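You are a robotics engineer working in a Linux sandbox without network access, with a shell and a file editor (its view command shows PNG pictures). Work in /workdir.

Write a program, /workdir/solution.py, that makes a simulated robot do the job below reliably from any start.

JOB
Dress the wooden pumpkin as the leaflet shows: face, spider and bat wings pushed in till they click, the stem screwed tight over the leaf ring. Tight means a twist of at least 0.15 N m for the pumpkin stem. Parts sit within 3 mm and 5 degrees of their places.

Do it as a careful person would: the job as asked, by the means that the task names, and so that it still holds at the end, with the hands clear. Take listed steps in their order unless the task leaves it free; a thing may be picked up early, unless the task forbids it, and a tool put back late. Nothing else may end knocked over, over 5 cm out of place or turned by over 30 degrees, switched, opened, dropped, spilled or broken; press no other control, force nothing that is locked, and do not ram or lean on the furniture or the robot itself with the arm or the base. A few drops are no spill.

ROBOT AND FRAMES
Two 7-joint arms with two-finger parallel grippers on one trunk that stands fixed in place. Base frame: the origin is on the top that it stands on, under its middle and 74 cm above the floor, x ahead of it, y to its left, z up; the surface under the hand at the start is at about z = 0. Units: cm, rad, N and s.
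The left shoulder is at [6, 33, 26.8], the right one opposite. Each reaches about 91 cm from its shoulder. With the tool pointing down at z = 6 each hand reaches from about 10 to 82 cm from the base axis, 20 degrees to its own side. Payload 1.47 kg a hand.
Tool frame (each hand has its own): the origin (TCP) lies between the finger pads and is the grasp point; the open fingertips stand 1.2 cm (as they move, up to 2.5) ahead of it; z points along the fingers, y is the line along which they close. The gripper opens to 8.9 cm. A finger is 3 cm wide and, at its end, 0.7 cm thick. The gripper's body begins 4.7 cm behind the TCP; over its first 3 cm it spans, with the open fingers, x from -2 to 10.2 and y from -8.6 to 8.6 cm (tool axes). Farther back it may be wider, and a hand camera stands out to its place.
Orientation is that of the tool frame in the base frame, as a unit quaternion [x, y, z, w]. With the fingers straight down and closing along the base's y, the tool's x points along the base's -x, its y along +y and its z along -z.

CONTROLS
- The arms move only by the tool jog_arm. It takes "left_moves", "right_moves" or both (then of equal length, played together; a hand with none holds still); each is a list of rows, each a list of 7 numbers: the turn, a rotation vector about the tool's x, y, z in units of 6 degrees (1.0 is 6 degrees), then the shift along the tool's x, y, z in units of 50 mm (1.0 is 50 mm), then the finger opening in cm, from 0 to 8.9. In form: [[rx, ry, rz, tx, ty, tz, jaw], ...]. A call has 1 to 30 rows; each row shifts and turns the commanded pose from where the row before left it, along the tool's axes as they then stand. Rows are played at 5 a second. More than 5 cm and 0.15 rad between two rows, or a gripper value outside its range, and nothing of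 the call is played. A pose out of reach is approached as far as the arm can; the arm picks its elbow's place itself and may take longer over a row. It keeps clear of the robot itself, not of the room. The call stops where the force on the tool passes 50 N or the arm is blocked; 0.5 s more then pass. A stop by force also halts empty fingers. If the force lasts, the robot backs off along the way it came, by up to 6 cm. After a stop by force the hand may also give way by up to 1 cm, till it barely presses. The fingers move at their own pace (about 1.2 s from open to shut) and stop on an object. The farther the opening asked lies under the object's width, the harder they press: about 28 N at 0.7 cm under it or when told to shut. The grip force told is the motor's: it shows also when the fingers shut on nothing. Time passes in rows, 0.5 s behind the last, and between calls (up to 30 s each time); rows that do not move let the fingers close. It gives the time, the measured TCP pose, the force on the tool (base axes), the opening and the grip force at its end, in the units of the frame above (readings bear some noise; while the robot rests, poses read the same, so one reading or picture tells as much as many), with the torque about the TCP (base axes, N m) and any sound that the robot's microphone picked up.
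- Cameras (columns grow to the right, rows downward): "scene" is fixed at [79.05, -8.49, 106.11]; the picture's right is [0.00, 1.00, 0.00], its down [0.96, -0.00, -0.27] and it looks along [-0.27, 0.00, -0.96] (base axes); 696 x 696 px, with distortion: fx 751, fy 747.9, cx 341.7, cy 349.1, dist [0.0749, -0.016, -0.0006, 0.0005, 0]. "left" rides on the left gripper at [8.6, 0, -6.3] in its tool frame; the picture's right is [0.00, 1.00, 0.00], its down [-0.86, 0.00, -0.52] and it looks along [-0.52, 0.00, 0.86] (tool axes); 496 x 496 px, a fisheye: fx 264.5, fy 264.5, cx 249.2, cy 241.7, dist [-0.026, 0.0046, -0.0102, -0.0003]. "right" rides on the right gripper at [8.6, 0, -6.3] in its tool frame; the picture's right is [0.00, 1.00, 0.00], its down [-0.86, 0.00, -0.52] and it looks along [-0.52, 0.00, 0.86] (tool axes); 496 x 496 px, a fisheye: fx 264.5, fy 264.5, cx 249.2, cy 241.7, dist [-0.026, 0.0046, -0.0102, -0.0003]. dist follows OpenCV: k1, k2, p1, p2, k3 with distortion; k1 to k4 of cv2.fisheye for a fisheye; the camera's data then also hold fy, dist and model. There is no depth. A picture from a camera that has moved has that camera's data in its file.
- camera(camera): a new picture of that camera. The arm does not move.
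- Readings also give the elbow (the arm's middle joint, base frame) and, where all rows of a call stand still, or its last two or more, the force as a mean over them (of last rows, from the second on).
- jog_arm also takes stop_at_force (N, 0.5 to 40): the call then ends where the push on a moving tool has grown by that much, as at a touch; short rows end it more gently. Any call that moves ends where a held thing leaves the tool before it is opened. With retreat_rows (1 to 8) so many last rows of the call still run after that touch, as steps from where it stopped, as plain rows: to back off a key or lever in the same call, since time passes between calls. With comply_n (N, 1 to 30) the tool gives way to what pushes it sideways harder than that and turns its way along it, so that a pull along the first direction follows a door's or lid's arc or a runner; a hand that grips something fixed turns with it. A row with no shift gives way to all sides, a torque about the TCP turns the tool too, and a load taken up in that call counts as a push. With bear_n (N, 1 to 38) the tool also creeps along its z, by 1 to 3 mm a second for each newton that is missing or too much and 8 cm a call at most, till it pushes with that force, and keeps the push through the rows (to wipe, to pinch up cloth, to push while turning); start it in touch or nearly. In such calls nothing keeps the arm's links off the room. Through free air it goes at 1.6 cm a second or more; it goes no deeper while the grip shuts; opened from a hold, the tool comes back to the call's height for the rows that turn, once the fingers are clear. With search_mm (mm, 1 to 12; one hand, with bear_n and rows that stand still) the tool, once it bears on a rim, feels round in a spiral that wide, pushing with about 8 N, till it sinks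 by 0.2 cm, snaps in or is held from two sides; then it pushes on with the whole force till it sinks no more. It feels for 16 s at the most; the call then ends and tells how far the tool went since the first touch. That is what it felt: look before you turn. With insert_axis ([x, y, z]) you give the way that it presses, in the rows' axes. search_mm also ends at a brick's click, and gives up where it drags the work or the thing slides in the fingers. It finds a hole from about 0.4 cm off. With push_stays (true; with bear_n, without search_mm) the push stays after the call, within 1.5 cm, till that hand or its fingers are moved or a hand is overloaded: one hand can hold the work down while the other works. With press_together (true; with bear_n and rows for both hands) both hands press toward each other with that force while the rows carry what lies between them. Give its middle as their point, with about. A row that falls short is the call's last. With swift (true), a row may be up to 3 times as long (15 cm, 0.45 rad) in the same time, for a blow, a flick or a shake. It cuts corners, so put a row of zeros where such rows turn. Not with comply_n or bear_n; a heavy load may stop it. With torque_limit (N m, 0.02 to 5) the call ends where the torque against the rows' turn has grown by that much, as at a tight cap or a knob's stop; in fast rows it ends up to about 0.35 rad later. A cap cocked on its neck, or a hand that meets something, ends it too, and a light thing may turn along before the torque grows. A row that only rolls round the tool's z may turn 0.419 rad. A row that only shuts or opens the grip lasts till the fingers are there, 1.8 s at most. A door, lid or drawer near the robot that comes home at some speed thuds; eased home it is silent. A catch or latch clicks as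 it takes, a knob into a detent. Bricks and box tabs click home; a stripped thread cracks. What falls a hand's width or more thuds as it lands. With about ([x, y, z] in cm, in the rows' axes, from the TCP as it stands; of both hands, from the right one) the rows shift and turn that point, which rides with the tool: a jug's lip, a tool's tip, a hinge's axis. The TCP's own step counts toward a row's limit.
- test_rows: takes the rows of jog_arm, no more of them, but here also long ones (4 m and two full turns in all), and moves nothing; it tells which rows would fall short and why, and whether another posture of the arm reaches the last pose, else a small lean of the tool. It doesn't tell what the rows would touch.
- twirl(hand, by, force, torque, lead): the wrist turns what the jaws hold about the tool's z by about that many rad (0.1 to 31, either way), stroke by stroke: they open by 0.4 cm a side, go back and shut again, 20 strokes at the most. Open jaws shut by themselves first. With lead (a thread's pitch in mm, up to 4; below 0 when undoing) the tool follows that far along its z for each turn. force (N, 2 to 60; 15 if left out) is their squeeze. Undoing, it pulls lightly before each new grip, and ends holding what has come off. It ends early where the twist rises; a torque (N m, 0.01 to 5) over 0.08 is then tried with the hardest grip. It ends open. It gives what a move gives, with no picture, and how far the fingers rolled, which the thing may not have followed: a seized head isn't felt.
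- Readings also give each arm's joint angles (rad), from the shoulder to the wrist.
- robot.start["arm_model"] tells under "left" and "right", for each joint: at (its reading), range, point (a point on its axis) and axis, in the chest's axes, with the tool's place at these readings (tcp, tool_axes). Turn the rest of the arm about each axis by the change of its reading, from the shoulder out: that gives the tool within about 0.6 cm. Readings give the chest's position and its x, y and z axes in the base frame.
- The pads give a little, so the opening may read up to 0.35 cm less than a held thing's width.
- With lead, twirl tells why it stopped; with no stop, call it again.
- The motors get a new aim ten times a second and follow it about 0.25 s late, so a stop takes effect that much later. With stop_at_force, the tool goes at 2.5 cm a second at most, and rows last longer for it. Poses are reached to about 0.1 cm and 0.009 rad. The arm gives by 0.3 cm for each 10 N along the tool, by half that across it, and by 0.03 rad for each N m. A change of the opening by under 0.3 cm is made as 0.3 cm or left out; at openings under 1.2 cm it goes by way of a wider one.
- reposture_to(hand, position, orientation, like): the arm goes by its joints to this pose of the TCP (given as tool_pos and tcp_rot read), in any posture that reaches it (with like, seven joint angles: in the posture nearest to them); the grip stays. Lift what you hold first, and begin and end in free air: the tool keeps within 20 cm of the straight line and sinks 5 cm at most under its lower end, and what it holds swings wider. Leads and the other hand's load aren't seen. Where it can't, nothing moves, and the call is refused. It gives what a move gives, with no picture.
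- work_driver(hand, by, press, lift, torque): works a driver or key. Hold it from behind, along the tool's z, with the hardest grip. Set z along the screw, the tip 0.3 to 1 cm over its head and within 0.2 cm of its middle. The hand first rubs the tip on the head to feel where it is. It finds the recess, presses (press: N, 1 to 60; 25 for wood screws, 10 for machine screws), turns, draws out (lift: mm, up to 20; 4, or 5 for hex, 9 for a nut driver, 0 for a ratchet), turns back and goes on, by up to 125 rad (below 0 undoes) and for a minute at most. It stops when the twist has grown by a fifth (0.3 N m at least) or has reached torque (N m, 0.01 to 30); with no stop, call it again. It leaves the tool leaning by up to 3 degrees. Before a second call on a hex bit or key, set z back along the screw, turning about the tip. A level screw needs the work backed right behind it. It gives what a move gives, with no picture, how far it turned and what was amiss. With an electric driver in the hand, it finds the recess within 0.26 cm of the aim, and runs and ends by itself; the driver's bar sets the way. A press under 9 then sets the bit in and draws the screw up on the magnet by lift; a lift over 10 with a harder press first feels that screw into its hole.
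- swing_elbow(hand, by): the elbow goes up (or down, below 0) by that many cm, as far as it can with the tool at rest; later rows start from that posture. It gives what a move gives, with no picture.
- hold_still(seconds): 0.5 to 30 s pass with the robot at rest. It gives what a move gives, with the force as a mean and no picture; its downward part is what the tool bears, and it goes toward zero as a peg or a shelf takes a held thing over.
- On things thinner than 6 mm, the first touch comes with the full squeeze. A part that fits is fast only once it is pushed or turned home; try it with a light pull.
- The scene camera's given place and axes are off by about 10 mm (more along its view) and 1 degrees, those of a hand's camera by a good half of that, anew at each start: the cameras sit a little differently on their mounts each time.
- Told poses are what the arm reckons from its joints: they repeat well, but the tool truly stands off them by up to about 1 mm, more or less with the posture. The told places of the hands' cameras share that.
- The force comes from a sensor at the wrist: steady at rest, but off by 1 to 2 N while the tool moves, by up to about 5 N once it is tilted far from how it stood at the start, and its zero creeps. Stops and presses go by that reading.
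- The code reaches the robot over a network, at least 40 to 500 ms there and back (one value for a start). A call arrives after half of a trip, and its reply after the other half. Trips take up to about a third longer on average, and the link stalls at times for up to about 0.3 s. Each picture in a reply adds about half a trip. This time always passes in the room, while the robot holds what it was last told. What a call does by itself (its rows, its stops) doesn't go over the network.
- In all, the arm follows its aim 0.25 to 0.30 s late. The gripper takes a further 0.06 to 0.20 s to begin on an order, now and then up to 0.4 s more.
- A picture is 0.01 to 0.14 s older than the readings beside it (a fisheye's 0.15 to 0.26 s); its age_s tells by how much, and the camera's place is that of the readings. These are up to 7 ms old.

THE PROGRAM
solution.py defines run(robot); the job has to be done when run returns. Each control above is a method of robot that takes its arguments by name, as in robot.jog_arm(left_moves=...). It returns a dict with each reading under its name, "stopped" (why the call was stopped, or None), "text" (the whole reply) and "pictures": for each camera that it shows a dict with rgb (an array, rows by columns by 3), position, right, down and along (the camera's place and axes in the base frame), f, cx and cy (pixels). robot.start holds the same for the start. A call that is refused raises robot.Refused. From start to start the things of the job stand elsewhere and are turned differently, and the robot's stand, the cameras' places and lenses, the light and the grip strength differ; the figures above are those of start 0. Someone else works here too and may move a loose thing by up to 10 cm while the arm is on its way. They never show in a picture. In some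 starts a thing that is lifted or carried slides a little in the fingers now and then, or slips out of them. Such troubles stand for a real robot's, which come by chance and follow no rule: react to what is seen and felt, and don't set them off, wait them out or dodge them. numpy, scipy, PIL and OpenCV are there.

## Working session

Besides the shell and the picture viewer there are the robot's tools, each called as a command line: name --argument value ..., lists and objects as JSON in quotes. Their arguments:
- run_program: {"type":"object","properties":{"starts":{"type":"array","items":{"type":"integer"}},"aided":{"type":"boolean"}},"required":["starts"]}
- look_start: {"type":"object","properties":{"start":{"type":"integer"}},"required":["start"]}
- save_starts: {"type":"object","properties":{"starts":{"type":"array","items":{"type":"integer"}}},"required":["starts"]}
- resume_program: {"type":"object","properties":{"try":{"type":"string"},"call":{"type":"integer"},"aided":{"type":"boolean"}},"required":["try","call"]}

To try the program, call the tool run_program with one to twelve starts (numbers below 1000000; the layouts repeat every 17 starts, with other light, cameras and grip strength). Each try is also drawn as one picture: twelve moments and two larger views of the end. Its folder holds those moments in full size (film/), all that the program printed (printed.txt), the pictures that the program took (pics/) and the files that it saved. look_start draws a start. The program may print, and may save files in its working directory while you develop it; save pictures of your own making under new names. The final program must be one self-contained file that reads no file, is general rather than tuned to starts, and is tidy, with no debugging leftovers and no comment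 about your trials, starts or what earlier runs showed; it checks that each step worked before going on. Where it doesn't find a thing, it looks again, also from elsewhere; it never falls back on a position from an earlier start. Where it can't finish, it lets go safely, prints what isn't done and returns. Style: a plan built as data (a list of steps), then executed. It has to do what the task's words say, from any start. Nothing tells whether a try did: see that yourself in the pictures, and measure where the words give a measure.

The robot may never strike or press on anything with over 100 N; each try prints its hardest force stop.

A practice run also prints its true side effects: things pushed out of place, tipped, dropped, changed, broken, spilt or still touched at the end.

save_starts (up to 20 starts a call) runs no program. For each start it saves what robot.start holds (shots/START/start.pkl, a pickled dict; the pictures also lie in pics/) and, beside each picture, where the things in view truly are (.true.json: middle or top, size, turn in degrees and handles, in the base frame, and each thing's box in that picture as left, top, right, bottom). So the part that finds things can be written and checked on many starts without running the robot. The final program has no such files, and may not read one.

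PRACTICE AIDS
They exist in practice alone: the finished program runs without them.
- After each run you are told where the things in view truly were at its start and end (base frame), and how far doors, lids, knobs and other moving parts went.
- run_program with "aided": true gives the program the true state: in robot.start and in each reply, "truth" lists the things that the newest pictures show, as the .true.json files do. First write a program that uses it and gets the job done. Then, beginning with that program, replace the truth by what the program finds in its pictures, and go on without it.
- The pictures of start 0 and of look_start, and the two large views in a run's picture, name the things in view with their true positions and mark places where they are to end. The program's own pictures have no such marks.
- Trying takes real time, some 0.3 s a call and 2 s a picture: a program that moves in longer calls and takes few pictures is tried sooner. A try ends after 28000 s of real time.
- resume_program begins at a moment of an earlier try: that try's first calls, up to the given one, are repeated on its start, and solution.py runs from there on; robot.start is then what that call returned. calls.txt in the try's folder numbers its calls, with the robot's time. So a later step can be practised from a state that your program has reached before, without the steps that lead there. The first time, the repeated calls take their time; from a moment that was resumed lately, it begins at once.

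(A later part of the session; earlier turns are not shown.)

```bash
cd /workdir/dev && cat m30_view.py m35_find.py
```

```text
# ---------------------------------------------------------------- pictures

MOUNT = pose(frame([-0.5172, 0.0, 0.8559], Y), (8.6, 0.0, -6.3))


def ramp(value, zero, one):
    return np.clip((value - zero) / (one - zero), 0.0, 1.0)


def likeness(material, colour):
    """How well colours (scaled so that the table's green is 1) match a material, from 0 to 1."""
    red, green, blue = np.moveaxis(colour + 0.04, -1, 0)
    warm, cold = np.log(red / green), np.log(blue / green)
    tan = (warm - cold) * np.minimum(green, 1.2)
    if material == DARK:
        black = ramp(red - blue, 0.42, 0.26) * ramp(green, 0.5, 0.35) * ramp(warm - cold, 2.15, 1.75)
        grey = ramp(tan, 0.34, 0.22) * ramp(green, 1.1, 0.7)
        return np.maximum(black, grey) * ramp(cold, 0.4, 0.2) * ramp(green - red, 0.12, 0.05)
    if material in (WHITE, PAPER):
        return ramp(tan, 0.66, 0.44) * ramp(green, 0.35, 0.55) * ramp(np.abs(warm - 0.12), 0.3, 0.2)
    if material in (PEG, WOOD):
        return ramp(cold - warm, -0.25, -0.5) * ramp(red - blue, 0.08, 0.2) * ramp(np.abs(warm - 0.28), 0.33, 0.2)
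    if material == ORANGE:
        return ramp(warm, 0.38, 0.55) * ramp(cold, 0.0, -0.3) * ramp(red, 0.3, 0.5)
    if material == HOLE:
        return np.maximum(ramp(warm, 0.45, 0.25), ramp(red, 0.55, 0.35))
    if material == PURPLE:
        return ramp(cold, -0.1, 0.25) * ramp(warm, 0.1, 0.25)
    if material == GREEN:
        return ramp(warm, 0.1, -0.15) * ramp(cold, -0.2, -0.45)
    if material == TEAL:
        return ramp(tan, 0.6, 0.4) * ramp(np.abs(warm + 0.03), 0.22, 0.14) * ramp(green, 0.2, 0.3)
    if material == BROWN:
        return ramp(warm - 0.25 * green, 0.22, 0.36) * ramp(cold, -0.2, -0.5) * ramp(red, 1.35, 1.1)
    return np.ones_like(red)


class View:
    """One picture of a hand's fisheye camera, with the lens and the place that it was taken from."""

    def __init__(self, picture, mount):
        self.rgb = np.asarray(picture["rgb"])
        self.focal = np.array([picture["f"], picture.get("fy", picture["f"])])
        self.centre = np.array([picture["cx"], picture["cy"]])
        self.dist = picture["dist"]
        self.tool = pose(frame(picture["along"], picture["right"]), picture["position"]) @ inv(MOUNT)
        self.place = self.tool @ mount
        self.covers = []
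        self.slack = (0.03, 0.03, 0.3)  # how far things may seem displaced, across and along the line of sight

    @property
    def eye(self):
        return self.place[:3, 3]

    def showing(self, shape, slack):
        """The same picture, with a held shape no longer counted as being in the way."""
        view = copy.copy(self)
        view.covers = [cover for cover in self.covers if cover[0] is not shape]
        view.slack = (slack, slack, 0.4)
        return view

    def bend(self, theta):
        t2, k = theta * theta, self.dist
        return theta * (1 + t2 * (k[0] + t2 * (k[1] + t2 * (k[2] + t2 * k[3]))))

    def pixels(self, points):
        p = (points - self.eye) @ self.place[:3, :3]
        r = np.maximum(np.hypot(p[..., 0], p[..., 1]), 1e-9)
        theta = np.arctan2(r, p[..., 2])
        edge = np.minimum(theta, 1.3)
        return p[..., :2] * ((self.bend(edge) + theta - edge) / r)[..., None] * self.focal + self.centre

    def local_rays(self, pixels):
        flat = (pixels - self.centre) / self.focal
        r = np.maximum(np.linalg.norm(flat, axis=-1, keepdims=True), 1e-9)
        table = np.linspace(0, 1.3, 600)
        theta = np.interp(r, self.bend(table), table)
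        return np.concatenate([flat / r * np.sin(theta), np.cos(theta)], -1)

    def frames(self, pixels, border=4):
        inside = ((pixels > border) & (pixels < np.array(self.rgb.shape[1::-1]) - 1 - border)).all(-1)
        return inside & (np.linalg.norm(pixels - self.centre, axis=-1) < self.focal[0] - border)

    def shows(self, points, covers=()):
        """Which points lie in the picture with nothing in front of them."""
        seen = self.frames(self.pixels(points))
        to = points[seen] - self.eye
        depth = first_hit([*self.covers, *covers], self.eye, unit(to))[0]
        seen[seen] = depth > np.linalg.norm(to, axis=1) - 0.3
        return seen

    def colours(self):
        """The picture with the light's strength and cast taken out, going by the table's wood."""
        image = cv2.GaussianBlur(self.rgb.astype(np.float32), (0, 0), 0.6)
        pixels = self.pixels(box(np.arange(25, 70, 1.5), np.arange(-55, 55, 1.5), [0]))
        pixels = pixels[self.frames(pixels)].astype(int)
        dots = np.vstack([image[pixels[:, 1], pixels[:, 0]], image[::24, ::24].reshape(-1, 3)]) + 1
        warm, cold = np.log(dots[:, 0] / dots[:, 1]), np.log(dots[:, 2] / dots[:, 1])
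        wooden = (np.abs(warm - 0.27) < 0.2) & (cold < -0.25) & (cold > -1.2) & (dots[:, 1] > 40)
        if wooden.sum() < 20:
            return image / 110
        cast = np.clip(np.median((warm + 0.35 * cold)[wooden]) - 0.085, -0.12, 0.12)
        tint = np.clip(0.6 * (np.median((cold - warm)[wooden]) + 1.5 * cast + 0.85), -0.18, 0.08)
        return image / (np.median(dots[wooden, 1]) * np.exp([cast, 0, tint - cast / 2])).astype(np.float32)

    def colour_at(self, pixels):
        flat = pixels.reshape(-1, pixels.shape[-2], 2).astype(np.float32)
        found = cv2.remap(self.colours, flat, None, cv2.INTER_LINEAR, borderMode=cv2.BORDER_REPLICATE)
        return found.reshape(*pixels.shape[:-1], 3)


def first_hit(solids, eye, rays):
    """Depth and material of what each ray meets first among (shape, pose) pairs."""
    depth, material = np.full(len(rays), np.inf), np.full(len(rays), AIR)
    for shape, T in solids:
        d, m = shape.cast((eye - T[:3, 3]) @ T[:3, :3], rays @ T[:3, :3])
        material = np.where(d < depth, m, material)
        depth = np.minimum(d, depth)
    return depth, material


# ---------------------------------------------------------------- fitting outlines

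Outline = collections.namedtuple("Outline", "points outward inner outer weight")
Fit = collections.namedtuple("Fit", "support length pose")


def outline(shape, T, view, covers=(), skip=()):
    """The visible borders between materials of a placed shape, in the shape's own axes."""
    points, along, n1, n2, inner, length = shape.edges
    eye = apply(inv(T), view.eye)
    to = points - eye
    keep = ((to * n1).sum(1) * (to * n2).sum(1) < 0) & ~np.isin(inner, (UNKNOWN, *skip))
    keep[keep] = view.frames(view.pixels(apply(T, points[keep])), 8)
    points, inner, depth = points[keep], inner[keep], np.linalg.norm(to[keep], axis=1)
    rays = unit(to[keep])
    across = np.cross(rays, along[keep])
    outward = unit(across) * np.sign((across * (n1 + n2)[keep]).sum(1, keepdims=True))
    weight = length[keep] * np.linalg.norm(across, axis=1) / depth * view.focal[0]
    probes = unit(np.vstack([rays + outward * k / view.focal[0] for k in (0.02, 2.0, -2.0)]))
    own_depth, own = (a.reshape(3, -1) for a in shape.cast(eye, probes))
    far_depth, far = (a.reshape(3, -1) for a in first_hit([*view.covers, *covers], view.eye, probes @ T[:3, :3].T))
    hidden = (own_depth[0] < depth - 0.05) | (far_depth < depth - 0.25).any(0)
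    outer = np.where(own[:2] == AIR, far[:2], own[:2])
    keep = ~hidden & (own[2] == inner) & (outer[0] == outer[1]) & (outer[1] != inner) & (outer[1] != UNKNOWN)
    return Outline(points[keep], outward[keep], inner[keep], outer[1][keep], weight[keep])


def find_edges(line, T, view, reach):
    """Seek each border point across its border: normal, pixel found, how far off, and trust."""
    at = view.pixels(apply(T, line.points))
    normal = unit(view.pixels(apply(T, line.points + 0.01 * line.outward)) - at)
    steps = np.arange(-reach - 3, reach + 3.1, 0.5)
    colour = view.colour_at(at[:, None] + steps[:, None] * normal[:, None])
    inside, outside = np.ones(colour.shape[:2]), np.ones(colour.shape[:2])
    for inner, outer in set(zip(line.inner, line.outer)):
        rows = (line.inner == inner) & (line.outer == outer)
        inside[rows] = likeness(inner, colour[rows])
        if outer not in (AIR, WOOD, PEG):
            outside[rows] = likeness(outer, colour[rows])
        elif inner not in (PEG, WOOD):
            outside[rows] = 1 - inside[rows]
    tone = np.sqrt(colour + 0.25)
    contrast = np.linalg.norm(tone[:, 8:-4] - tone[:, 4:-8], axis=2)
    slope = np.linalg.norm(colour[:, 7:-5] - colour[:, 5:-7], axis=2)
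    before, after = (ndimage.uniform_filter1d(a, 3, axis=1) for a in (inside, outside))
    quality = contrast / (contrast + 0.1) * (0.15 + before[:, 2:-10] * after[:, 10:-2]) / 1.15
    peak = (slope[:, 1:-1] >= slope[:, :-2]) & (slope[:, 1:-1] > slope[:, 2:])
    offsets = steps[6:-6]
    best = 1 + (peak * quality[:, 1:-1] * np.exp(-0.7 * (offsets[1:-1] / reach) ** 2)).argmax(1)
    rows = np.arange(len(best))
    a, b, c = (slope[rows, best + k] for k in (-1, 0, 1))
    off = offsets[best] + 0.5 * np.clip((c - a) / np.maximum(2 * (2 * b - a - c), 1e-9), -0.5, 0.5)
    return normal, at + normal * off[:, None], off, ramp(quality[rows, best], 0.08, 0.4) * peak[rows, best - 1]


def fit_outline(shape, guess, views, spread, axes=None, covers=(), skip=(), reaches=(8, 5, 3, 2), centre=None):
    """Move a shape until its borders lie on the pictures' edges.

    spread holds how far it may shift along and turn about the given axes (the base's by default).
    """
    anchor = pose(axes, apply(guess, shape.middle if centre is None else centre))
    rest = inv(anchor) @ guess
    slacks = np.array([frame(anchor[:3, 3] - view.eye, view.place[:3, 0]) * view.slack for view in views])
    x, T = np.zeros(6 + 3 * len(views)), guess
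    support = length = 0.0
    for reach in reaches:
        found = []
        for i, view in enumerate(views):
            placed = shift(slacks[i] @ x[6 + 3 * i:9 + 3 * i]) @ T
            line = outline(shape, placed, view, covers, skip)
            if len(line.points):
                found.append((i, line, *find_edges(line, placed, view, reach)))
        if not found:
            return Fit(0.0, 0.0, guess)

        def misses(x):
            moved, slips = nudge(anchor, x[:6] * spread) @ rest, (slacks * x[6:].reshape(-1, 1, 3)).sum(2)
            return np.concatenate([((views[i].pixels(apply(moved, line.points) + slips[i]) - pixel) * normal).sum(1)
                                   for i, line, normal, pixel, _, _ in found])

        lengths = np.concatenate([f[1].weight for f in found])
        trust = np.concatenate([f[5] for f in found])
        start, miss = x, misses(x)
        J = np.column_stack([(misses(x + 1e-3 * e) - miss) / 1e-3 for e in np.eye(len(x))])
        for tolerance in np.geomspace(reach, max(0.7, reach / 4), 5):
            weight = lengths * trust / (1 + ((miss + J @ (x - start)) / tolerance) ** 2) ** 2
            information = J.T @ (J * weight[:, None]) + np.eye(len(x))
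            x = start - np.linalg.solve(information, J.T @ (weight * miss) + start)
        T = nudge(anchor, x[:6] * spread) @ rest
        length = lengths.sum()
        support = (lengths * trust * np.exp(-0.5 * ((miss + J @ (x - start)) / 0.9) ** 2)).sum() / length
    return Fit(support, length, T)


# ---------------------------------------------------------------- matching areas


class Patch:
    """Rays of one picture round a place, with what each material would gain by lying there."""

    def __init__(self, view, centre, radius, covers=(), count=26):
        distance = np.linalg.norm(centre - view.eye)
        grid = np.linspace(-1, 1, count) * np.arcsin(min(radius / distance, 0.95))
        angles = box(grid, grid, [0])
        angles = angles[np.linalg.norm(angles, axis=1) <= grid[-1]]
        rays = turn(angles)[:, :, 2] @ frame(centre - view.eye, view.place[:3, 0]).T
        pixels = view.pixels(view.eye + rays)
        inside = view.frames(pixels)
        colour = view.colour_at(pixels)[inside]
        self.eye, self.rays = view.eye, rays[inside]
        self.cell = ((grid[1] - grid[0]) * distance) ** 2
        self.limit = first_hit([*view.covers, *covers], self.eye, self.rays)[0]
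        self.gains = np.array([2 * likeness(material, colour) - 1 for material in range(UNKNOWN + 1)])
        self.gains[PEG] = (np.minimum(self.gains[PEG], -self.gains[DARK]) - 1) / 2
        self.gains[[PAPER, TEAL]] += 0.4
        self.gains[[AIR, UNKNOWN]] = 0

    def match(self, shape, T):
        """The area on which a placed shape's colours agree with the picture, less that on which they don't."""
        depth, material = first_hit([(shape, T)], self.eye, self.rays)
        return self.cell * self.gains[material, np.arange(len(depth))][depth < self.limit].sum()

    def area(self, shape, T):
        depth, material = first_hit([(shape, T)], self.eye, self.rays)
        return self.cell * ((depth < self.limit) & (material != PEG) & (material != UNKNOWN)).sum()


def seek(shape, guess, patches, stride, swing, halvings=3):
    """Slide a shape over its level, and turn it, until it matches the patches best: the match and the pose."""
    def rated(T):
        return sum(patch.match(shape, T) for patch in patches), T

    best = rated(guess)
    for size in 0.5 ** np.arange(halvings):
        for _ in range(12):
            pivot = shift(apply(best[1], shape.middle))
            moves = np.r_[np.eye(3), -np.eye(3)] * (stride, stride, swing) * size
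            tried = max((rated(pivot @ upright(*move) @ inv(pivot) @ best[1]) for move in moves if move.any()), key=first)
            if tried[0] <= best[0]:
                break
            best = tried
    return best


# ---------------------------------------------------------------- the cameras' true places


def landmarks(view):
    grey = cv2.GaussianBlur(cv2.cvtColor(view.rgb, cv2.COLOR_RGB2GRAY), (0, 0), 0.6)
    finder = cv2.SIFT_create(1500, contrastThreshold=0.015, enable_precise_upscale=True)
    points, marks = finder.detectAndCompute(cv2.createCLAHE(2.0, (4, 4)).apply(grey), None)
    pixels = np.array([point.pt for point in points])
    keep = view.frames(pixels)
    return view.local_rays(pixels[keep]), unit(np.sqrt(marks[keep]))


def calibrate(views, fingers):
    """Where a camera sits on its hand, going by landmarks seen from several poses and then by the fingers."""
    pairs = []
    for (i, (a, these)), (j, (b, those)) in itertools.combinations(enumerate(map(landmarks, views)), 2):
        unlike = 1 - these @ those.T
        partner, (least, second) = unlike.argmin(1), np.sort(unlike, 1)[:, :2].T
        good = (unlike.argmin(0)[partner] == np.arange(len(a))) & (least < 0.6 * second)
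        good &= np.linalg.norm(a - b[partner], axis=1) > 0.03
        pairs.append((i, j, a[good], b[partner][good]))
    scale = np.repeat([[0.5, 0.01]] + [[0.03, 0.001]] * len(views), 3, axis=1)

    def misses(x):
        mount, *slips = x.reshape(-1, 6) * scale
        places = [nudge(view.tool, slip) @ nudge(MOUNT, mount) for view, slip in zip(views, slips)]
        found = []
        for i, j, a, b in pairs:
            base = unit(places[j][:3, 3] - places[i][:3, 3])
            a, b = a @ places[i][:3, :3].T, b @ places[j][:3, :3].T
            found.append((np.cross(base, a) * b).sum(1) / np.sqrt(2.001 - (a @ base) ** 2 - (b @ base) ** 2))
        return np.concatenate(found) / 0.0015

    x = np.zeros(scale.size)
    for tolerance in (30, 15, 8, 4, 2, 2, 2):
        miss = misses(x)
        J = np.column_stack([(misses(x + 1e-4 * e) - miss) / 1e-4 for e in np.eye(len(x))])
        weight = 1 / (1 + (miss / tolerance) ** 2) ** 2
        x -= np.linalg.solve(J.T @ (J * weight[:, None]) + np.eye(len(x)), J.T @ (weight * miss) + x)
    mount = nudge(MOUNT, x[:6] * scale[0])
    own = [copy.copy(view) for view in views]
    for view in own:
        view.place, view.covers, view.slack = mount, [], (0.003,) * 3
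    fit = fit_outline(fingers, np.eye(4), own, (0.15, 0.1, 0.25, 0.001, 0.001, 0.001), reaches=(14, 8, 5, 3, 2))
    return inv(fit.pose) @ mount, fit.support
# ---------------------------------------------------------------- finding things

CELL = 0.4
TABLE = box(np.arange(156) * CELL + 12, np.arange(360) * CELL - 72, [0]).reshape(156, 360, 3)
ON_TABLE = (0.5, 0.5, 0.05, 0.003, 0.003, 0.05)


def charts(views, points, covers):
    """For each view: the colours that it shows at a grid of points over the table, and which of them it shows."""
    for view in views:
        seen = view.shows(points[1::3, 1::3], covers).repeat(3, 0).repeat(3, 1)
        yield view.colour_at(view.pixels(points)), ndimage.binary_erosion(seen, iterations=2)


def spots(views, materials, points, size, covers, least):
    """Points of a grid where the views agree on a blot of the materials; the plainest first."""
    votes, voters = 0.0, 0.7
    for colours, seen in charts(views, points, covers):
        votes += seen * np.max([likeness(material, colours) for material in materials], axis=0)
        voters += seen
    inner, outer = (ndimage.gaussian_filter((votes / voters) ** 2, k * size / CELL) for k in (1, 3.5))
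    blots = inner - 2 * outer
    peaks = (blots == ndimage.maximum_filter(blots, int(4 * size / CELL) + 1)) & (blots > least)
    return points[peaks][np.argsort(-blots[peaks])]


def beside_boards(points, boards):
    """How far points lie beside the boards, seen from above."""
    flat = points * (1, 1, 0) + BOARD_TOP / 2 * Z
    return np.min([np.full(flat.shape[:-1], 9.0)] + [SHAPES["board"].distance(apply(inv(T), flat)) for T in boards], 0)


def find_bulky(kind, guesses, views, covers):
    """The pose of a large thing, if it is near one of the guesses."""
    shape, tried = SHAPES[kind], []
    for guess in guesses:
        patches = [Patch(view, apply(guess, shape.middle), shape.radius + 8, covers, 60) for view in views]
        match, T = seek(shape, guess, patches, 3.0, 0.16, 5)
        free = room_round(covers, apply(T, shape.middle[None]))[0] > 2.9
        if free and match > 0.2 * sum(patch.area(shape, T) for patch in patches) + 100:
            fit = fit_outline(shape, T, views, ON_TABLE, covers=covers, reaches=(20, 12, 6, 3, 2))
            tried.append((fit.support * fit.length, fit.pose))
    return max(tried, key=first)[1] if tried else None


def find_leaflet(views):
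    return find_bulky("leaflet", [upright(20, 0, np.pi / 2)], views, ())


def find_bin(views, covers):
    places = spots(views, [TEAL], TABLE + 6 * Z, 6.0, covers, 0.005)[:6]
    return find_bulky("bin", [upright(*place[:2], yaw) for place in places for yaw in (0, np.pi / 2)], views, covers)


def find_boards(views, covers):
    """The poses of the boards on which the parts are kept."""
    edges, voters = 0.0, 1.0
    for colours, seen in charts(views, TABLE + 2.1 * Z, covers):
        along, across = np.gradient(np.log(colours + 0.1).mean(2))
        edges += seen * (along + 1j * across) ** 2 / (along ** 2 + across ** 2 + 0.05 ** 2)
        voters += seen
    shape = SHAPES["board top"]
    points, along = (a[np.abs(shape.edges[1][:, 2]) < 0.5] @ (1, 1j, 0) for a in shape.edges[:2])
    reach = int(shape.radius / CELL) + 2
    yaws, agreement = np.radians(np.arange(0, 180, 2)), []
    for spun in np.exp(1j * yaws):
        rim = np.zeros((2 * reach + 1, 2 * reach + 1), complex)
        cells = np.round(points * spun / CELL)
        rim[reach + cells.real.astype(int), reach + cells.imag.astype(int)] = -np.conj(along * spun) ** 2
        agreement.append(signal.fftconvolve(edges / voters, rim / np.abs(rim).sum(), "same").real)
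    best, boards = np.max(agreement, axis=0), []
    for _ in range(2):
        i, j = np.unravel_index(best.argmax(), best.shape)
        guess = upright(*TABLE[i, j, :2], yaws[np.argmax([a[i, j] for a in agreement])])
        fit = fit_outline(shape, guess, views, ON_TABLE, covers=covers, reaches=(4, 3, 2))
        if best[i, j] > 0.45 and fit.support > 0.6:
            boards.append(upright(*fit.pose[:2, 3], yaw_of(fit.pose)))
        best[np.linalg.norm(TABLE - TABLE[i, j], axis=2) < 19] = 0
    return boards


def fit_pumpkin(fitted, guess, views, covers):
    """Fit the pumpkin by its holes, its stud and the parts that are on it."""
    return fit_outline(pumpkin_shape(fitted), upright(*guess[:2, 3], yaw_of(guess)), views,
                       (0.3, 0.3, 0.05, 0.003, 0.003, 0.08), covers=covers, skip=(ORANGE, GREEN),
                       reaches=(10, 6, 3, 2), centre=(0, 0, 0))


def holes_seen(fitted, poses, views, covers):
    """For each pose of the pumpkin, how well the views show holes or parts where it has them."""
    seats = np.array([seat for seat, _ in HOLES.values()])
    dots = carry(poses[:, None] @ seats, np.vstack([lathe([(0.4, 0)], 6), lathe([(1.4, 0)], 6)]))
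    normals, total = (poses[:, None] @ seats)[..., :3, 2], 0.0
    for view in views:
        colours = view.colour_at(view.pixels(dots))
        rim = np.where([name in fitted for name in HOLES], 0.7, likeness(ORANGE, colours[:, :, 6:]).mean(2) ** 2)
        hole = likeness(HOLE, colours[:, :, :6]).mean(2) ** 0.5 * rim
        facing = ramp((unit(view.eye - dots.mean(2)) * normals).sum(2), 0.2, 0.5)
        total += ((hole - 0.2) * facing * view.shows(dots.mean(2), covers)).sum(1)
    return total


def find_pumpkin(fitted, views, covers):
    shape = pumpkin_shape(())
    for place in spots(views, [ORANGE], TABLE + 7 * Z, 4.0, covers, 0.1)[:3]:
        patches = [Patch(view, place, 13, covers, 44) for view in views]
        x, y = seek(shape, upright(*place[:2], 0), patches, 1.0, 0.5)[1][:2, 3]
        near = np.array([-0.4, 0, 0.4])
        poses = np.array([upright(*guess) for guess in box(x + near, y + near, np.radians(np.arange(0, 360, 3)))])
        fit = fit_pumpkin(fitted, poses[holes_seen(fitted, poses, views, covers).argmax()], views, covers)
        if fit.support > 0.4 and fit.length > 100:
            return fit.pose
    return None


Sighting = collections.namedtuple("Sighting", "merit kind pose support")


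def differ(a, b):
    """Whether two sightings tell of another kind or of another way of lying."""
    alike = (a.pose[:3, :3] * b.pose[:3, :3]).sum(0)
    return a.kind != b.kind or alike[2] < 0.9 or (a.kind not in ROUND and alike[0] < 0.9)


def lying_poses(kind, place, boards):
    """The ways in which a part may lie or stand with its head at a place: a list of turned poses for each."""
    shape = SHAPES[kind]
    downs = shape.rests
    if kind in ROUND:
        downs = downs[np.unique(downs[:, 2].round(1), return_index=True)[1]]
    if kind not in PEGGED:
        downs = downs[downs[:, 2] < 0.5]
    outside = beside_boards(place, boards)
    levels = [0.0] * bool(outside > -1.0) + [BOARD_TOP] * bool(outside < 0.0)
    stances = [pose(frame(-down, (0.7, 0.5, 0.3)).T) for down in downs]
    stances = [shift((level - apply(T, shape.corners)[:, 2].min()) * Z) @ T for T in stances for level in levels]
    if kind in PEGGED and outside < -1.0:
        stances.append(shift(BOARD_TOP * Z))
    for T in stances:
        yaws = np.arange(1 if kind in ("eye", "spider") and abs(T[2, 2]) > 0.99 else 16) * np.pi / 8
        yield [upright(*place[:2], yaw) @ shift(-apply(T, shape.head) * (1, 1, 0)) @ T for yaw in yaws]


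def refit(kind, guess, views, covers, doubt=0.3):
    """Fit a part that lies near a pose."""
    axes = frame(Z, guess[:3, 2] + 1e-3 * guess[:3, 0])
    rocking = 0.15 if kind == "mouth" and abs(guess[2, 2]) < 0.9 else 0.01
    return fit_outline(SHAPES[kind], guess, views, (doubt, doubt, 0.05, rocking, 0.01, doubt), axes, covers)


def spider_turn(T, views, covers):
    """Turn a spider about its peg until its legs and eyes are where the views show them: the agreement and the pose."""
    dots, paint = spider_paint()
    turned = np.array([np.roll(paint, k, axis=1) for k in range(paint.shape[1])])
    points, normals = apply(T, dots), unit(dots - np.minimum(dots[..., 2:], 0.8) * Z) @ T[:3, :3].T
    agreement, total = np.zeros(len(turned)), 1e-9
    for view in views:
        weight = ramp((unit(view.eye - points) * normals).sum(2), 0.3, 0.6) * view.shows(points, covers) + 1e-9
        a, b = (v - (v * weight).sum((-2, -1), keepdims=True) / weight.sum()
                for v in (turned, view.colour_at(view.pixels(points))[..., 2]))
        share = weight.sum() / np.linalg.norm(view.eye - T[:3, 3]) ** 2
        agreement += share * (weight * a * b).sum((1, 2)) / np.sqrt((weight * a * a).sum((1, 2)) * (weight * b * b).sum() + 1e-9)
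        total += share
    return agreement.max() / total, T @ spin(Z * 2 * np.pi * agreement.argmax() / len(turned))


def identify(place, kinds, views, covers, boards):
    """Which of some kinds of part lies at a place, and how; the likeliest first."""
    views = [view for view in views if view.shows(place + np.eye(3), covers).any()]
    views = sorted(views, key=lambda view: np.linalg.norm(view.eye - place))[:5]
    radius = max(SHAPES[kind].radius for kind in kinds) + 1.0
    patches = [Patch(view, place, radius, covers, 34) for view in views]
    rough = []
    for kind in kinds if views else ():
        shape = SHAPES[kind]
        for poses in lying_poses(kind, place, boards):
            best = max(poses, key=lambda T: sum(patch.match(shape, T) for patch in patches))
            match, centred = seek(shape, best, patches, 0.4, 0.0, 2)
            if match < -0.5 * len(patches):
                continue
            moved = centred @ inv(best)
            matches = np.array([sum(patch.match(shape, moved @ T) for patch in patches) for T in poses])
            peaks = np.flatnonzero(matches == ndimage.maximum_filter1d(matches, 5, mode="wrap"))
            rough += [(matches[i], kind, moved @ poses[i]) for i in peaks]
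    sightings = []
    for _, kind, guess in sorted(rough, key=first, reverse=True)[:8]:
        shape = SHAPES[kind]
        fit = refit(kind, seek(shape, guess, patches, 0.2, 0.2, 2)[1], views, covers)
        match = sum(patch.match(shape, fit.pose) for patch in patches) / len(patches)
        agreement, T = spider_turn(fit.pose, views, covers) if kind == "spider" else (0.5, fit.pose)
        sightings.append(Sighting(max(match, 0.0) * ramp(fit.support, 0.35, 1.0) * (0.25 + 1.5 * agreement), kind, T, fit.support))
    return sorted(sightings, key=first, reverse=True)


def find_parts(wanted, views, covers, boards):
    """A sighting, or None, for each of the wanted kinds."""
    points = TABLE + (0.9 + BOARD_TOP * (beside_boards(TABLE, boards) < 0))[..., None] * Z
    options = []
    for materials in {PARTS[kind] for kind in wanted}:
        kinds = [kind for kind in wanted if PARTS[kind] == materials]
        places = spots(views, materials, points, 0.9, covers, 0.04)
        places = places[(places[:, 0] > 16) & (np.abs(places[:, 1]) < 60)]
        for place in places[:len(kinds) + 5]:
            seen = identify(place, set(kinds), views, [*covers, *[(SHAPES["board"], T) for T in boards]], boards)
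            options.append([next((each for each in seen if each.kind == kind), None) for kind in wanted])
    merits = np.array([[each.merit if each else 0.0 for each in row] for row in options]).reshape(-1, len(wanted))
    result = [None] * len(wanted)
    for row, column in zip(*linear_sum_assignment(merits, maximize=True)):
        if merits[row, column] > 0.1:
            result[column] = options[row][column]
    return result
```

```bash
cd /workdir/dev && cat m40_arm.py m45_grip.py m50_rig.py
```

```text
# ---------------------------------------------------------------- arms and hands

WIDE = 8.8
PAD = 1.5


def fingertip(opening):
    """How far the fingertips stand ahead of the TCP."""
    return np.sqrt(5.5 ** 2 - (opening / 2 - 0.9) ** 2) - 3.08


@functools.lru_cache(maxsize=None)
def gripper_in_steps(millimetres):
    h, tip = millimetres / 20, fingertip(millimetres / 10)
    out = min(h + 5.1, 8.7)
    finger = [np.vstack([box((0.16 - x, x - 0.16), y, (end,)), box((-x, x), y, (end - 0.16, tip - 3.9))])
              for x, y, end in ((PAD, (h + 0.2, h + 0.7), tip), (PAD - 0.05, (h, h + 0.25), tip - 0.12))]
    finger.append(box((-0.78, 0.78), (h + 0.2, h + 1.35), (tip - 4.3, tip - 1.15)))
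    knuckle = np.vstack([box((-1.55, 1.55), (h, h + 1.9), (tip - 3.6,)), box((-1.4, 1.4), (0.5, 4.0), (-7.0,)),
                         box((-0.8, 0.8), (out,), (-3.5 - 0.4 * h, -7.2)), box((-0.8, 0.8), (5.0,), (-8.6,))])
    body = [np.vstack([box((-2.2, 2.2), (-4.5, 4.5), (-4.6,)), box((-2.2, 2.2), (-5.1, 5.1), (-5.5, -11.0)),
                       lathe([(4.0, -12.0), (4.0, -18.0)], 8)]),
            box((-5.6, -2.5), (-1.7, 1.7), (-11.6, -7.9)),
            apply(MOUNT, box((-1.7, 1.7), (-1.7, 1.7), (-2.9, -1.0))),
            np.vstack([box((3.5,), (-0.6, 0.6), (-12.6, -11.2)), box((9.0,), (-0.6, 0.6), (-9.6, -8.4))])]
    half = [(DARK, piece) for piece in finger] + [(UNKNOWN, knuckle)]
    return Shape(half + [(material, piece * (1, -1, 1)) for material, piece in half] + [(UNKNOWN, p) for p in body], 0.2)


def gripper(opening):
    return gripper_in_steps(int(round(10 * max(opening, 0.0))))


def hand_balls(opening):
    """Balls (x, y, z, radius) that cover a hand, in its tool frame."""
    h, tip = opening / 2, fingertip(opening)
    half = [(x, h + y, tip - 0.1, 0.1) for x in (-1.35, 1.35) for y in (0.15, 0.6)]
    half += [(x, h + 0.35, tip - 0.38, 0.38) for x in (-1.13, -0.57, 0, 0.57, 1.13)]
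    half += [(x, h + 0.35, tip - back, 0.4) for x in (-1.13, 1.13) for back in (1.0, 1.6, 2.3, 3.0)]
    half += [(x, h + 0.8, tip - back, 0.62) for x in (-0.3, 0.3) for back in (1.6, 2.4, 3.2)]
    half += [(x, y, -5.6, 1.2) for x in (-1.15, 1.15) for y in (0.8, 2.3, 3.7)]
    half += [(0, h + 1.6, tip - 5.2, 1.9), (0, min(h + 3.3, 6.8), -5.2 - 0.25 * h, 2.2),
             (0, 3.0, -7.8, 2.8), (0, 0.8, -7.8, 2.8), (0, 1.7, -11.5, 4.0)]
    middle = [(0, 0, -15.5, 5.0), (-4.0, 0, -9.8, 2.8), (9.4, 0, -7.6, 2.6), (6.3, 0, -10.3, 1.8)]
    return np.vstack([half, np.array(half) * (1, -1, 1, 1), middle])


def hand_room(solids, tools, openings):
    """How far an empty hand stays from the table and the solids, for each tool pose with its opening."""
    room, openings = np.zeros(len(tools)), np.broadcast_to(openings, len(tools))
    for opening in np.unique(openings):
        balls, rows = hand_balls(opening), openings == opening
        room[rows] = room_round(solids, carry(tools[rows], balls[:, :3]), balls[:, 3], 2.0).min(-1)
    return room


class Arm:
    """Kinematics and bulk of one arm. All methods work on batches of postures."""

    # Balls round the links of the upright arm: link, x and z from the shoulder, radius.
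    BULK = [(1, 0, 0, 9), (1, 0, 9, 7.5), (1, 0, 17, 6), (2, 2, 24, 7), (2, 5.3, 29.3, 9), (3, 0, 35, 8),
            (3, -2.5, 42, 6), (3, -2.5, 48, 5.5), (4, -2.5, 53, 6.5), (4, -2.5, 58, 8), (4, -2.5, 63.5, 8.5),
            (5, -9, 64, 6), (5, -10.1, 68.5, 5)]
    SEEDS = [(0, 0.2, swivel, 1.8, roll, bend, 0) for swivel in (0, -0.8, 0.8)
             for roll, bend in ((0, 1.0), (-1.5, 1.2), (1.5, 1.2), (0, -0.8))]

    def __init__(self, model, chest):
        self.at = np.array(model["at"])
        self.low, self.high = np.array(model["range"]).T
        self.low[3] = 0.45
        self.points = apply(chest, model["point"])
        self.axes = unit(np.array(model["axis"]) @ chest[:3, :3].T)
        self.tool = chest @ pose(frame(model["tool_axes"][2], model["tool_axes"][0]), model["tcp"])
        self.skew = np.cross(np.eye(3), self.axes[:, None, :])
        self.shoulder = self.points[0]
        straight = self.links(np.zeros(7))[0]
        self.owners = [link for link, *_ in self.BULK]
        self.centres = np.array([apply(inv(straight[k]), self.shoulder + (x, 0, z)) for k, x, z, _ in self.BULK])
        self.radii = np.array([radius for *_, radius in self.BULK], float)

    def links(self, q):
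        """How each link is displaced from the model's posture."""
        d = (np.atleast_2d(q) - self.at)[:, :, None, None]
        R = np.eye(3) + np.sin(d) * self.skew + (1 - np.cos(d)) * (self.skew @ self.skew)
        A = np.zeros(R.shape[:2] + (4, 4))
        A[..., :3, :3] = R
        A[..., :3, 3] = self.points - np.einsum("njab,jb->nja", R, self.points)
        A[..., 3, 3] = 1
        for j in range(1, 7):
            A[:, j] = A[:, j - 1] @ A[:, j]
        return A

    def forward(self, q):
        return self.links(q)[:, 6] @ self.tool

    def balls(self, q, hand):
        """Centres and radii of the links' balls followed by the given ones of the hand."""
        A = self.links(q)[:, self.owners + [6] * len(hand)]
        centres = np.vstack([self.centres, apply(self.tool, hand[:, :3])])
        return np.einsum("njab,jb->nja", A[..., :3, :3], centres) + A[..., :3, 3], np.r_[self.radii, hand[:, 3]]

    def strain(self, q):
        """How awkward postures are, and the slope of that."""
        squeeze = np.maximum(0, 0.6 - (self.high - q)) - np.maximum(0, 0.6 - (q - self.low))
        ease = np.array([0.05, 0.2, 0.5, 0, 0.05, 0, 0])
        flipped = np.minimum(q - 0.3, 0) * np.eye(7)[5]
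        return (4 * squeeze ** 2 + ease * q ** 2 + flipped ** 2).sum(-1), 8 * squeeze + 2 * ease * q + 2 * flipped

    def solve(self, goals, q, rounds, relax=0.0, wrapping=False):
        """Postures near q that reach the goals, and whether they do."""
        for _ in range(rounds):
            A = self.links(q)
            T = A[:, 6] @ self.tool
            axes = np.einsum("njab,jb->nja", A[..., :3, :3], self.axes)
            points = np.einsum("njab,jb->nja", A[..., :3, :3], self.points) + A[..., :3, 3]
            Jt = np.concatenate([np.cross(axes, T[:, None, :3, 3] - points) / 30, axes], 2)
            J = Jt.transpose(0, 2, 1)
            miss = np.c_[(goals[..., :3, 3] - T[:, :3, 3]) / 30,
                         turn_vector(goals[..., :3, :3] @ T[:, :3, :3].transpose(0, 2, 1))]
            drift = -relax * self.strain(q)[1][..., None]
            step = (drift + Jt @ np.linalg.solve(J @ Jt + 1e-3 * np.eye(6), miss[..., None] - J @ drift))[..., 0]
            q = q + step * np.minimum(1, 0.6 / np.maximum(np.abs(step).max(1, keepdims=True), 1e-9))
            if wrapping:
                q = np.c_[np.clip(q, self.low + 0.1, self.high - 0.1)[:, :6], wrap(q[:, 6])]
            else:
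                q = np.clip(q, self.low + 0.1, self.high - 0.1)
        return q, np.linalg.norm(miss, axis=1) < 3e-3

    def reach(self, goals, near):
        """Many postures for each of the goals: the goal's number and the posture."""
        seeds = np.tile(np.vstack([self.SEEDS, near]), (len(goals), 1, 1))
        wrists = goals[:, :3, 3] - 24 * goals[:, :3, 2] - self.shoulder
        seeds[:, :-1, 0] = np.arctan2(wrists[:, 1:2], wrists[:, :1]) * np.sign(self.axes[0, 2]) - seeds[:, :-1, 2]
        which = np.repeat(np.arange(len(goals)), seeds.shape[1])
        q = self.solve(goals[which], seeds.reshape(-1, 7), 8, wrapping=True)[0]
        q = self.solve(goals[which], q, 10, relax=0.15)[0]
        q, good = self.solve(goals[which], q, 5)
        return which[good], q[good]
# ---------------------------------------------------------------- ways to hold a part


def peg_pinches(x, y, top):
    return [(axis, (-x, x), (-y, y), (-PEG_LENGTH, high)) for axis, high in ((X, 0), (Y, 0), (Z, top))]


def round_pinch(radius, low, high):
    return X, (-radius, radius), (0, 0), (low, high)


# Blocks inside each part that the pads can press from two sides: the closing axis and the ranges of x, y and z.
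PINCHES = {
    "nose": [(Y, (-0.36, 0.36), (-0.87, 0.87), (0, 1.3)), (X, (-1.1, 1.1), (-0.87, 0.1), (0, 1.3)), *peg_pinches(0.48, 0.33, 1.3)],
    "mouth": [(X, (-2.77, 2.77), (0.1, 1.1), (0, 1.3)), (Y, (-0.3, 0.3), (-1.2, 1.2), (0, 1.3)),
              *[(Z, (1.6 * s, 2.6 * s), (0, 0.7), (0, 1.33)) for s in (-1, 1)], *peg_pinches(0.88, 0.34, 1.33)],
    "eye": [round_pinch(1.33, 0, 1.2), round_pinch(0.49, -PEG_LENGTH, 0), peg_pinches(0.33, 0.33, 1.33)[2]],
    "spider": [round_pinch(1.29, 0, 1.1), round_pinch(0.49, -PEG_LENGTH, 0), peg_pinches(0.25, 0.25, 1.9)[2]],
    "wing": [(X, (-0.6, 0.6), (-0.6, 1.2), (1.5, 4.5)), peg_pinches(0.4, 0.6, 0)[1]],
    "ring": [round_pinch(2.82, 0, RING_HEIGHT)],
    "stem": [round_pinch(1.25, 1.8, STEM_HEIGHT), round_pinch(1.25, 0, 1.4)],
}
# How high over a part's base the fingers have to stay while they fit it.
FREE_FOOT = {**dict.fromkeys(PEGGED, 0.33), "wing": 1.2, "ring": 0.17, "stem": 1.7}
# In how many ways a part may be turned on its seat.
TURNS = {**dict.fromkeys(PEGGED, 1), "eye": 24, "ring": 6, "stem": 12}
LETTING_GO = 0.9
GRIP = np.dtype([("tool", float, (4, 4)), ("width", float), ("opening", float), ("cost", float),
                 ("fitting", bool), ("passing", bool)])


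def rate_grip(kind, block, width, tool):
    """The cost of a grip on a block, and whether it may serve to fit the part or to pass it on; None if it is none."""
    tip = fingertip(width)
    x, y, z = apply(inv(tool), SHAPES[kind].skin).T
    under = (np.abs(x) < PAD + 0.27) & (z < tip + 0.27)
    if (under & (np.abs(y) > width / 2 + 0.1)).any() or z.min() < -4.0:
        return None
    x, _, z = apply(inv(tool), block).T
    inset = np.minimum(PAD - np.abs(x), tip - z)
    if inset.max() < 0.38:
        return None
    span = np.hypot(np.ptp(x[inset > 0.1]), np.ptp(z[inset > 0.1]))
    heights = apply(tool, box((-PAD, PAD), (-width / 2, width / 2), (tip - 4, tip)))[:, 2]
    fitting = heights.min() > FREE_FOOT[kind] and tool[2, 2] < -0.85
    cost = 2 * ramp(inset.max(), 0.8, 0.3) + 2 * ramp(span, 1.2, 0.2) - 0.15 * span + 0.2 * abs(x.mean())
    passing = heights.max() < FREE_FOOT[kind] - 0.4
    hindrance = 2.5 * np.hypot(*tool[:2, 2]) if fitting else 1.5 * ramp(heights.min(), -0.1, -0.6) * (not passing)
    return cost + hindrance, fitting, passing


@functools.lru_cache(maxsize=None)
def grips(kind):
    """Tool poses, in a part's frame, in which the fingers hold it."""
    rows = []
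    for axis, *ranges in PINCHES[kind]:
        block = np.unique(box(*[np.linspace(*ends, 9) for ends in ranges]), axis=0)
        width = np.ptp(block @ axis)
        level = pose(frame(np.roll(axis, 1), np.roll(axis, 2)), block.mean(0))
        rolls = [spin(Z * k * np.pi / 12) for k in range(12 if kind in ROUND and axis[0] else 1)]
        for angle, aside, depth in box(np.arange(24) * np.pi / 12, (-1.3, -1, -0.6, 0, 0.6, 1, 1.3),
                                       (-0.15, 0.05, 0.26, 0.5, 0.8, 1.3)):
            tool = level @ spin(Y * angle) @ shift((aside, 0, depth - fingertip(width)))
            rating = rate_grip(kind, block, width, tool)
            if rating:
                cost, *uses = rating
                rows += [(roll @ tool * (flip, flip, 1, 1), width, width + slack, cost + extra, *uses)
                         for roll in rolls for flip in (1, -1) for slack, extra in ((1.4, 0.0), (0.7, 0.8))]
    return np.array(rows, GRIP).view(np.recarray)


def cheapest(options, count):
    """The cheapest grips, only one for each way of turning the hand."""
    options = options[np.argsort(options.cost, kind="stable")]
    looks = np.round(options.tool[:, :3, :3].reshape(-1, 9) * 9.3).astype(int)
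    return options[np.sort(np.unique(looks, axis=0, return_index=True)[1])[:count]]


def seats_of(name):
    count = TURNS[kind_of(name)]
    return np.array([SEATS[name] @ spin(Z * 2 * np.pi * k / count) for k in range(count)])


def facing(T):
    """The heading of a pose's z axis."""
    return np.arctan2(T[1, 2], T[0, 2])


def handle(fitted):
    """The TCP's height and the width where the pumpkin is held from above."""
    width = 2.5 if "stem" in fitted else 1.0
    return CROWN + RING_HEIGHT * ("leaf ring" in fitted) + 0.25 + fingertip(width), width


def seat_room(name, fitted, tool, width):
    """For each turn of a part on its seat, how far the hand stays from the pumpkin and the hand that holds that."""
    tools = seats_of(name) @ tool
    pumpkin = [(pumpkin_shape(tuple(each for each in fitted if each != name)), np.eye(4))]
    room = np.minimum(hand_room(pumpkin, tools, width), hand_room(pumpkin, tools, width + LETTING_GO))
    if name in HOLES:
        height, thickness = handle(fitted)
        holders = [downward(height * Z, facing(SEATS[name]) + side * np.pi / 2) for side in (-1, 1)]
        beside = np.max([hand_room([(gripper(thickness), T)], tools, width) for T in holders], 0)
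        over_boards = hand_room([], shift(-BOARD_TOP * Z) @ tools, width)
        room = np.min([room, beside - 0.7, over_boards - 0.7], 0)
    return np.where(tools[:, 2, 2] < -0.25, room, -1.0)


def takeovers(options, tool, width):
    """Those of the grips with which a second hand can take a part that is held with the given tool pose."""
    aloft = shift(50 * Z)
    giver = [(gripper(opening), aloft @ tool) for opening in (width, width + LETTING_GO)]
    room = np.min([hand_room(giver, aloft @ options.tool @ shift(-back * Z), opening)
                   for back, opening in ((0, options.width), (0, options.opening), (3, options.opening))], axis=0)
    return options[room > 0.35]
# ---------------------------------------------------------------- the robot in its room

PICTURE_AGE = 0.35


class Setback(Exception):
    """A step did not work out; it may be tried again."""


class Thing:
    """Something on the table. While a hand carries it, its pose is relative to that hand's tool."""

    def __init__(self, kind, shape, place):
        self.kind, self.shape, self.pose = kind, shape, place
        self.carrier = None


class Rig:
    """Moves the robot, keeping it clear of the things that it knows of."""

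    def __init__(self, robot):
        self.robot = robot
        self.reading = robot.start
        chest = pose(np.array(robot.start["chest axes"]).T, robot.start["chest position"])
        self.arms = {hand: Arm(robot.start["arm_model"][hand], chest) for hand in HANDS}
        self.jaw = dict.fromkeys(HANDS, WIDE)
        self.mount = dict.fromkeys(HANDS, MOUNT)
        self.sightings = {hand: [] for hand in HANDS}
        self.things = []
        self.settled = True
        self.clicked = False
        self.random = np.random.default_rng(0)
        posts = [(0, 0, 6.0, 120)] + [(*arm.shoulder[:2], 7.0, 18) for arm in self.arms.values()]
        self.stand = Shape([(UNKNOWN, lathe([(r, 0), (r, top)], 8) + (x, y, 0)) for x, y, r, top in posts], 2)

    # -- readings

    def call(self, name, **arguments):
        self.reading = getattr(self.robot, name)(**arguments)
        self.settled = False
        self.clicked |= any("heard" in line and "snap" in line for line in self.reading["text"].splitlines())
        return self.reading

    def told_tool(self, hand):
        R = Rotation.from_quat(self.reading[f"{hand}_tcp_rot"]).as_matrix()
        return pose(R, self.reading[f"{hand}_tool_pos"])

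    def tool(self, hand):
        """The tool's pose, with the readings' offset from the hand camera's place taken out."""
        T = self.told_tool(hand)
        if not self.sightings[hand]:
            return T
        told, seen = np.array(self.sightings[hand][-20:]).transpose(1, 0, 2, 3)
        if np.allclose(T[:3, :3], told[-1, :3, :3], atol=0.003) and gap(T, told[-1])[0] < 0.025:
            return seen[-1]
        lean = turn_vector(seen[:, :3, :3] @ told[:, :3, :3].transpose(0, 2, 1)).mean(0)
        return pose(turn(lean) @ T[:3, :3], T[:3, 3] + (seen - told)[:, :3, 3].mean(0))

    def joints(self, hand):
        return np.array(self.reading[f"{hand}_joint angles"])

    def opening(self, hand):
        return self.reading[f"{hand}_grip_width"]

    def force(self, hand):
        return np.array(self.reading.get(f"{hand}_mean force", self.reading[f"{hand}_contact_force"]))

    def picture(self, hand):
        if not self.settled:
            time.sleep(PICTURE_AGE)
            self.settled = True
        view = View(self.robot.camera(camera=hand)["pictures"][hand], self.mount[hand])
        self.sightings[hand].append((self.told_tool(hand), view.tool))
        view.covers = [solid for each in HANDS for solid in self.hand_solids(each)]
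        return view

    # -- what is where

    def place_of(self, thing):
        return self.tool(thing.carrier) @ thing.pose if thing.carrier else thing.pose

    def load(self, hand):
        return next((thing for thing in self.things if thing.carrier == hand), None)

    def solids(self, *but):
        return [(thing.shape, thing.pose) for thing in self.things if thing.carrier is None and thing not in but]

    def hand_solids(self, hand):
        load, tool = self.load(hand), self.tool(hand)
        return [(gripper(self.opening(hand)), tool)] + ([(load.shape, tool @ load.pose)] if load else [])

    def bulk(self, hand):
        balls, load = hand_balls(self.opening(hand)), self.load(hand)
        if load is None:
            return balls
        cells = np.unique(np.round(load.shape.skin / 1.2), axis=0) * 1.2
        return np.vstack([balls, np.c_[apply(load.pose, cells), np.full(len(cells), 0.6)]])

    def clearance(self, hand, tools, *but):
        """How far a hand and its load would stay from the things, at each of the tool poses."""
        balls = self.bulk(hand)
        return room_round(self.solids(*but), carry(tools, balls[:, :3]), balls[:, 3]).min(-1)

    def room(self, hand, q, balls, partner=None):
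        """How far an arm in the postures q stays from the things, from itself and from the other arm."""
        centres, radii = self.arms[hand].balls(q, balls)
        solids = [*self.solids(), (self.stand, np.eye(4))]
        room = room_round(solids, centres[:, 2:], radii[2:]).min(1)
        partner = self.joints(other(hand)) if partner is None else partner
        theirs, sizes = self.arms[other(hand)].balls(partner, self.bulk(other(hand)))
        apart = cdist(centres.reshape(-1, 3), theirs[0]) - sizes
        room = np.minimum(room, (apart.min(1).reshape(len(centres), -1) - radii).min(1))
        inner, outer = slice(0, 8), slice(len(Arm.BULK) - 2, None)
        own = np.linalg.norm(centres[:, inner, None] - centres[:, None, outer], axis=3)
        return np.minimum(room, (own - radii[inner, None] - radii[outer] + 2.5).min((1, 2)))

    # -- planning

    def postures(self, hand, paths, penalties=0.0, partner=None):
        """For each list of tool poses: the cost and the best posture from which the arm can follow it."""
        arm, now = self.arms[hand], self.joints(hand)
        paths, penalties = np.array(paths), np.broadcast_to(penalties, len(paths))
        costs, best = np.full(len(paths), np.inf), np.zeros((len(paths), 7))
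        tried = np.argsort(penalties, kind="stable")[:np.clip(np.isfinite(penalties).sum(), 1, 200)]
        which, starts = arm.reach(paths[tried, 0], now)
        if not len(which):
            return costs, best
        which, q, worst = tried[which], starts, np.zeros(len(which))
        for k in range(paths.shape[1]):
            q, good = arm.solve(paths[which, k], q, 6 if k else 1)
            room = self.room(hand, q, np.zeros((0, 4)), partner)
            worst = np.maximum(worst, np.where(good & (room > 0.5), arm.strain(q)[0] + 0.2 * (3 - room), np.inf))
        worst += 0.08 * np.abs(starts - now).max(1) + penalties[which]
        for i in np.argsort(-worst):
            costs[which[i]], best[which[i]] = worst[i], starts[i]
        return costs, best

    def route(self, hand, goal, shunned):
        """Postures that lead to the goal through free air."""
        arm, start, balls = self.arms[hand], self.joints(hand), self.bulk(hand)
        ends = np.array([start, goal])
        tools, tight = arm.forward(ends), self.room(hand, ends, balls)
        nodes = [ends]
        for up, back, aside in ((0, 5, 0), (6, 0, 0), (4, 10, 0), (14, 0, 0), (8, 5, 10), (22, 0, 5), (14, 5, 22)):
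            raised = shift((0, aside * side_of(hand), up)) @ tools @ shift(-back * Z)
            nodes.append(arm.solve(raised, ends, 8)[0])
        for end in ends:
            nodes += [[np.r_[0, -0.3, 0, 2.0, 0, 1.4, end[6]]], [np.r_[end[0], -0.2, 0, 1.7, 0, 1.5, end[6]]]]
        mix = self.random.uniform(size=(40, 1))
        nodes.append(mix * start + (1 - mix) * goal + self.random.normal((0, -0.3, 0, -0.2, 0, 0.2, 0), 0.3, (40, 7)))
        nodes = np.vstack(nodes)
        nodes[2:] = np.clip(nodes[2:], arm.low + 0.12, arm.high - 0.12)
        nodes = np.vstack([ends, nodes[2:][self.room(hand, nodes[2:], balls) > 2.0]])

        def passable(i, j):
            count = int(np.abs(nodes[j] - nodes[i]) @ (60, 60, 45, 55, 25, 27, 11) / 2.0) + 3
            share = np.linspace(0, 1, count)[:, None]
            q = nodes[i] * (1 - share) + nodes[j] * share
            tcp = arm.forward(q)[:, :3, 3]
            if tcp[:, 2].min() < tcp[[0, -1], 2].min() - 3 or tcp[:, 0].max() > max(62, *tcp[[0, -1], 0] + 1):
                return False
            if np.linalg.norm(tcp - tcp[0] * (1 - share) - tcp[-1] * share, axis=1).max() > 15:
                return False
            away = np.linalg.norm(tcp[:, None] - tools[:, :3, 3], axis=2)
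            return (self.room(hand, q, balls) > np.minimum(1.5, (tight - 0.25 + 0.15 * away).min(1))).all()

        costs = np.abs(nodes[:, None] - nodes).max(2) + 1.2
        costs[0, 1] = costs[1, 0] = 0 if shunned else costs[0, 1]
        costs *= self.random.uniform(1, 1 + shunned, costs.shape)
        checked = set()
        for _ in range(400):
            before = dijkstra(costs, indices=0, return_predecessors=True)[1]
            if before[1] < 0:
                break
            path = [1]
            while path[0]:
                path.insert(0, before[path[0]])
            for leg in zip(path, path[1:]):
                if leg not in checked and not passable(*leg):
                    costs[leg] = costs[leg[::-1]] = 0
                    break
                checked.add(leg)
            else:
                return nodes[path[1:]]
        raise Setback(f"the {hand} arm finds no free way")

    # -- moving

    def travel(self, hand, goal):
        """Take an arm to a posture."""
        for attempt in range(4):
            try:
                for q in self.route(hand, goal, attempt):
                    T = self.arms[hand].forward(q)[0]
                    turned = Rotation.from_matrix(T[:3, :3]).as_quat().tolist()
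                    if self.call("reposture_to", hand=hand, position=T[:3, 3].tolist(), orientation=turned,
                                 like=q.tolist())["stopped"]:
                        raise Setback(f"the {hand} arm was stopped on its way")
                return
            except self.robot.Refused:
                continue
        raise Setback(f"the {hand} arm refuses every way")

    def go(self, hand, paths, penalties=0.0):
        """Go to the beginning of the easiest of several tool paths; tells which one that is."""
        costs, postures = self.postures(hand, paths, penalties)
        costs[self.room(hand, postures, self.bulk(hand)) < 0.2] = np.inf
        if not np.isfinite(costs).any():
            raise Setback(f"the {hand} arm cannot get there")
        self.travel(hand, postures[costs.argmin()])
        return costs.argmin()

    def jog(self, hand, *steps, pace=2.0, spin_pace=0.12, rest=0, **options):
        """Move a tool through steps, each a pose relative to the one before; tells whether it got through."""
        rows = []
        for step in steps:
            vector = turn_vector(step)
            count = int(np.ceil(max(np.linalg.norm(step[:3, 3]) / pace, np.linalg.norm(vector) / spin_pace, 1e-6)))
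            rows += [[*vector / count / np.radians(6), *turn(-vector * i / count) @ step[:3, 3] / count / 5]
                     for i in range(count)]
        rows = [[*map(float, row), float(self.jaw[hand])] for row in rows + [[0] * 6] * rest]
        for done in range(0, len(rows), 30):
            if self.call("jog_arm", **{f"{hand}_moves": rows[done:done + 30]}, **options)["stopped"]:
                return False
        return True

    def glide(self, hand, *goals, **options):
        """Move a tool in straight lines through poses, with nothing expected in its way."""
        poses = [self.tool(hand), *goals]
        if not self.jog(hand, *[inv(a) @ b for a, b in zip(poses, goals)], **options):
            raise Setback(f"the {hand} hand was stopped: {self.reading['stopped']}")

    def set_jaw(self, hand, opening):
        if opening != self.jaw[hand]:
            self.jaw[hand] = opening
            self.jog(hand, rest=1)
        return self.opening(hand)

    def let_go(self, hand, back=5.0, way=-Z):
        """Open the fingers a little and draw them back."""
        if not self.jaw[hand]:
            self.set_jaw(hand, min(max(self.opening(hand), 0.5) + LETTING_GO, WIDE))
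        goal = self.tool(hand) @ shift(back * way)
        for _ in range(3):
            if self.jog(hand, inv(self.tool(hand)) @ goal, pace=1.0):
                break

    def park(self, hand):
        """Bring a hand out of the way of the other."""
        if np.abs(self.joints(hand) - self.parked(hand)).max() > 0.2:
            self.travel(hand, self.parked(hand))

    def parked(self, hand):
        return np.r_[-0.1, -0.35, 0, 2.15, 0, 1.34, np.clip(self.joints(hand)[6], -2, 2)]
```

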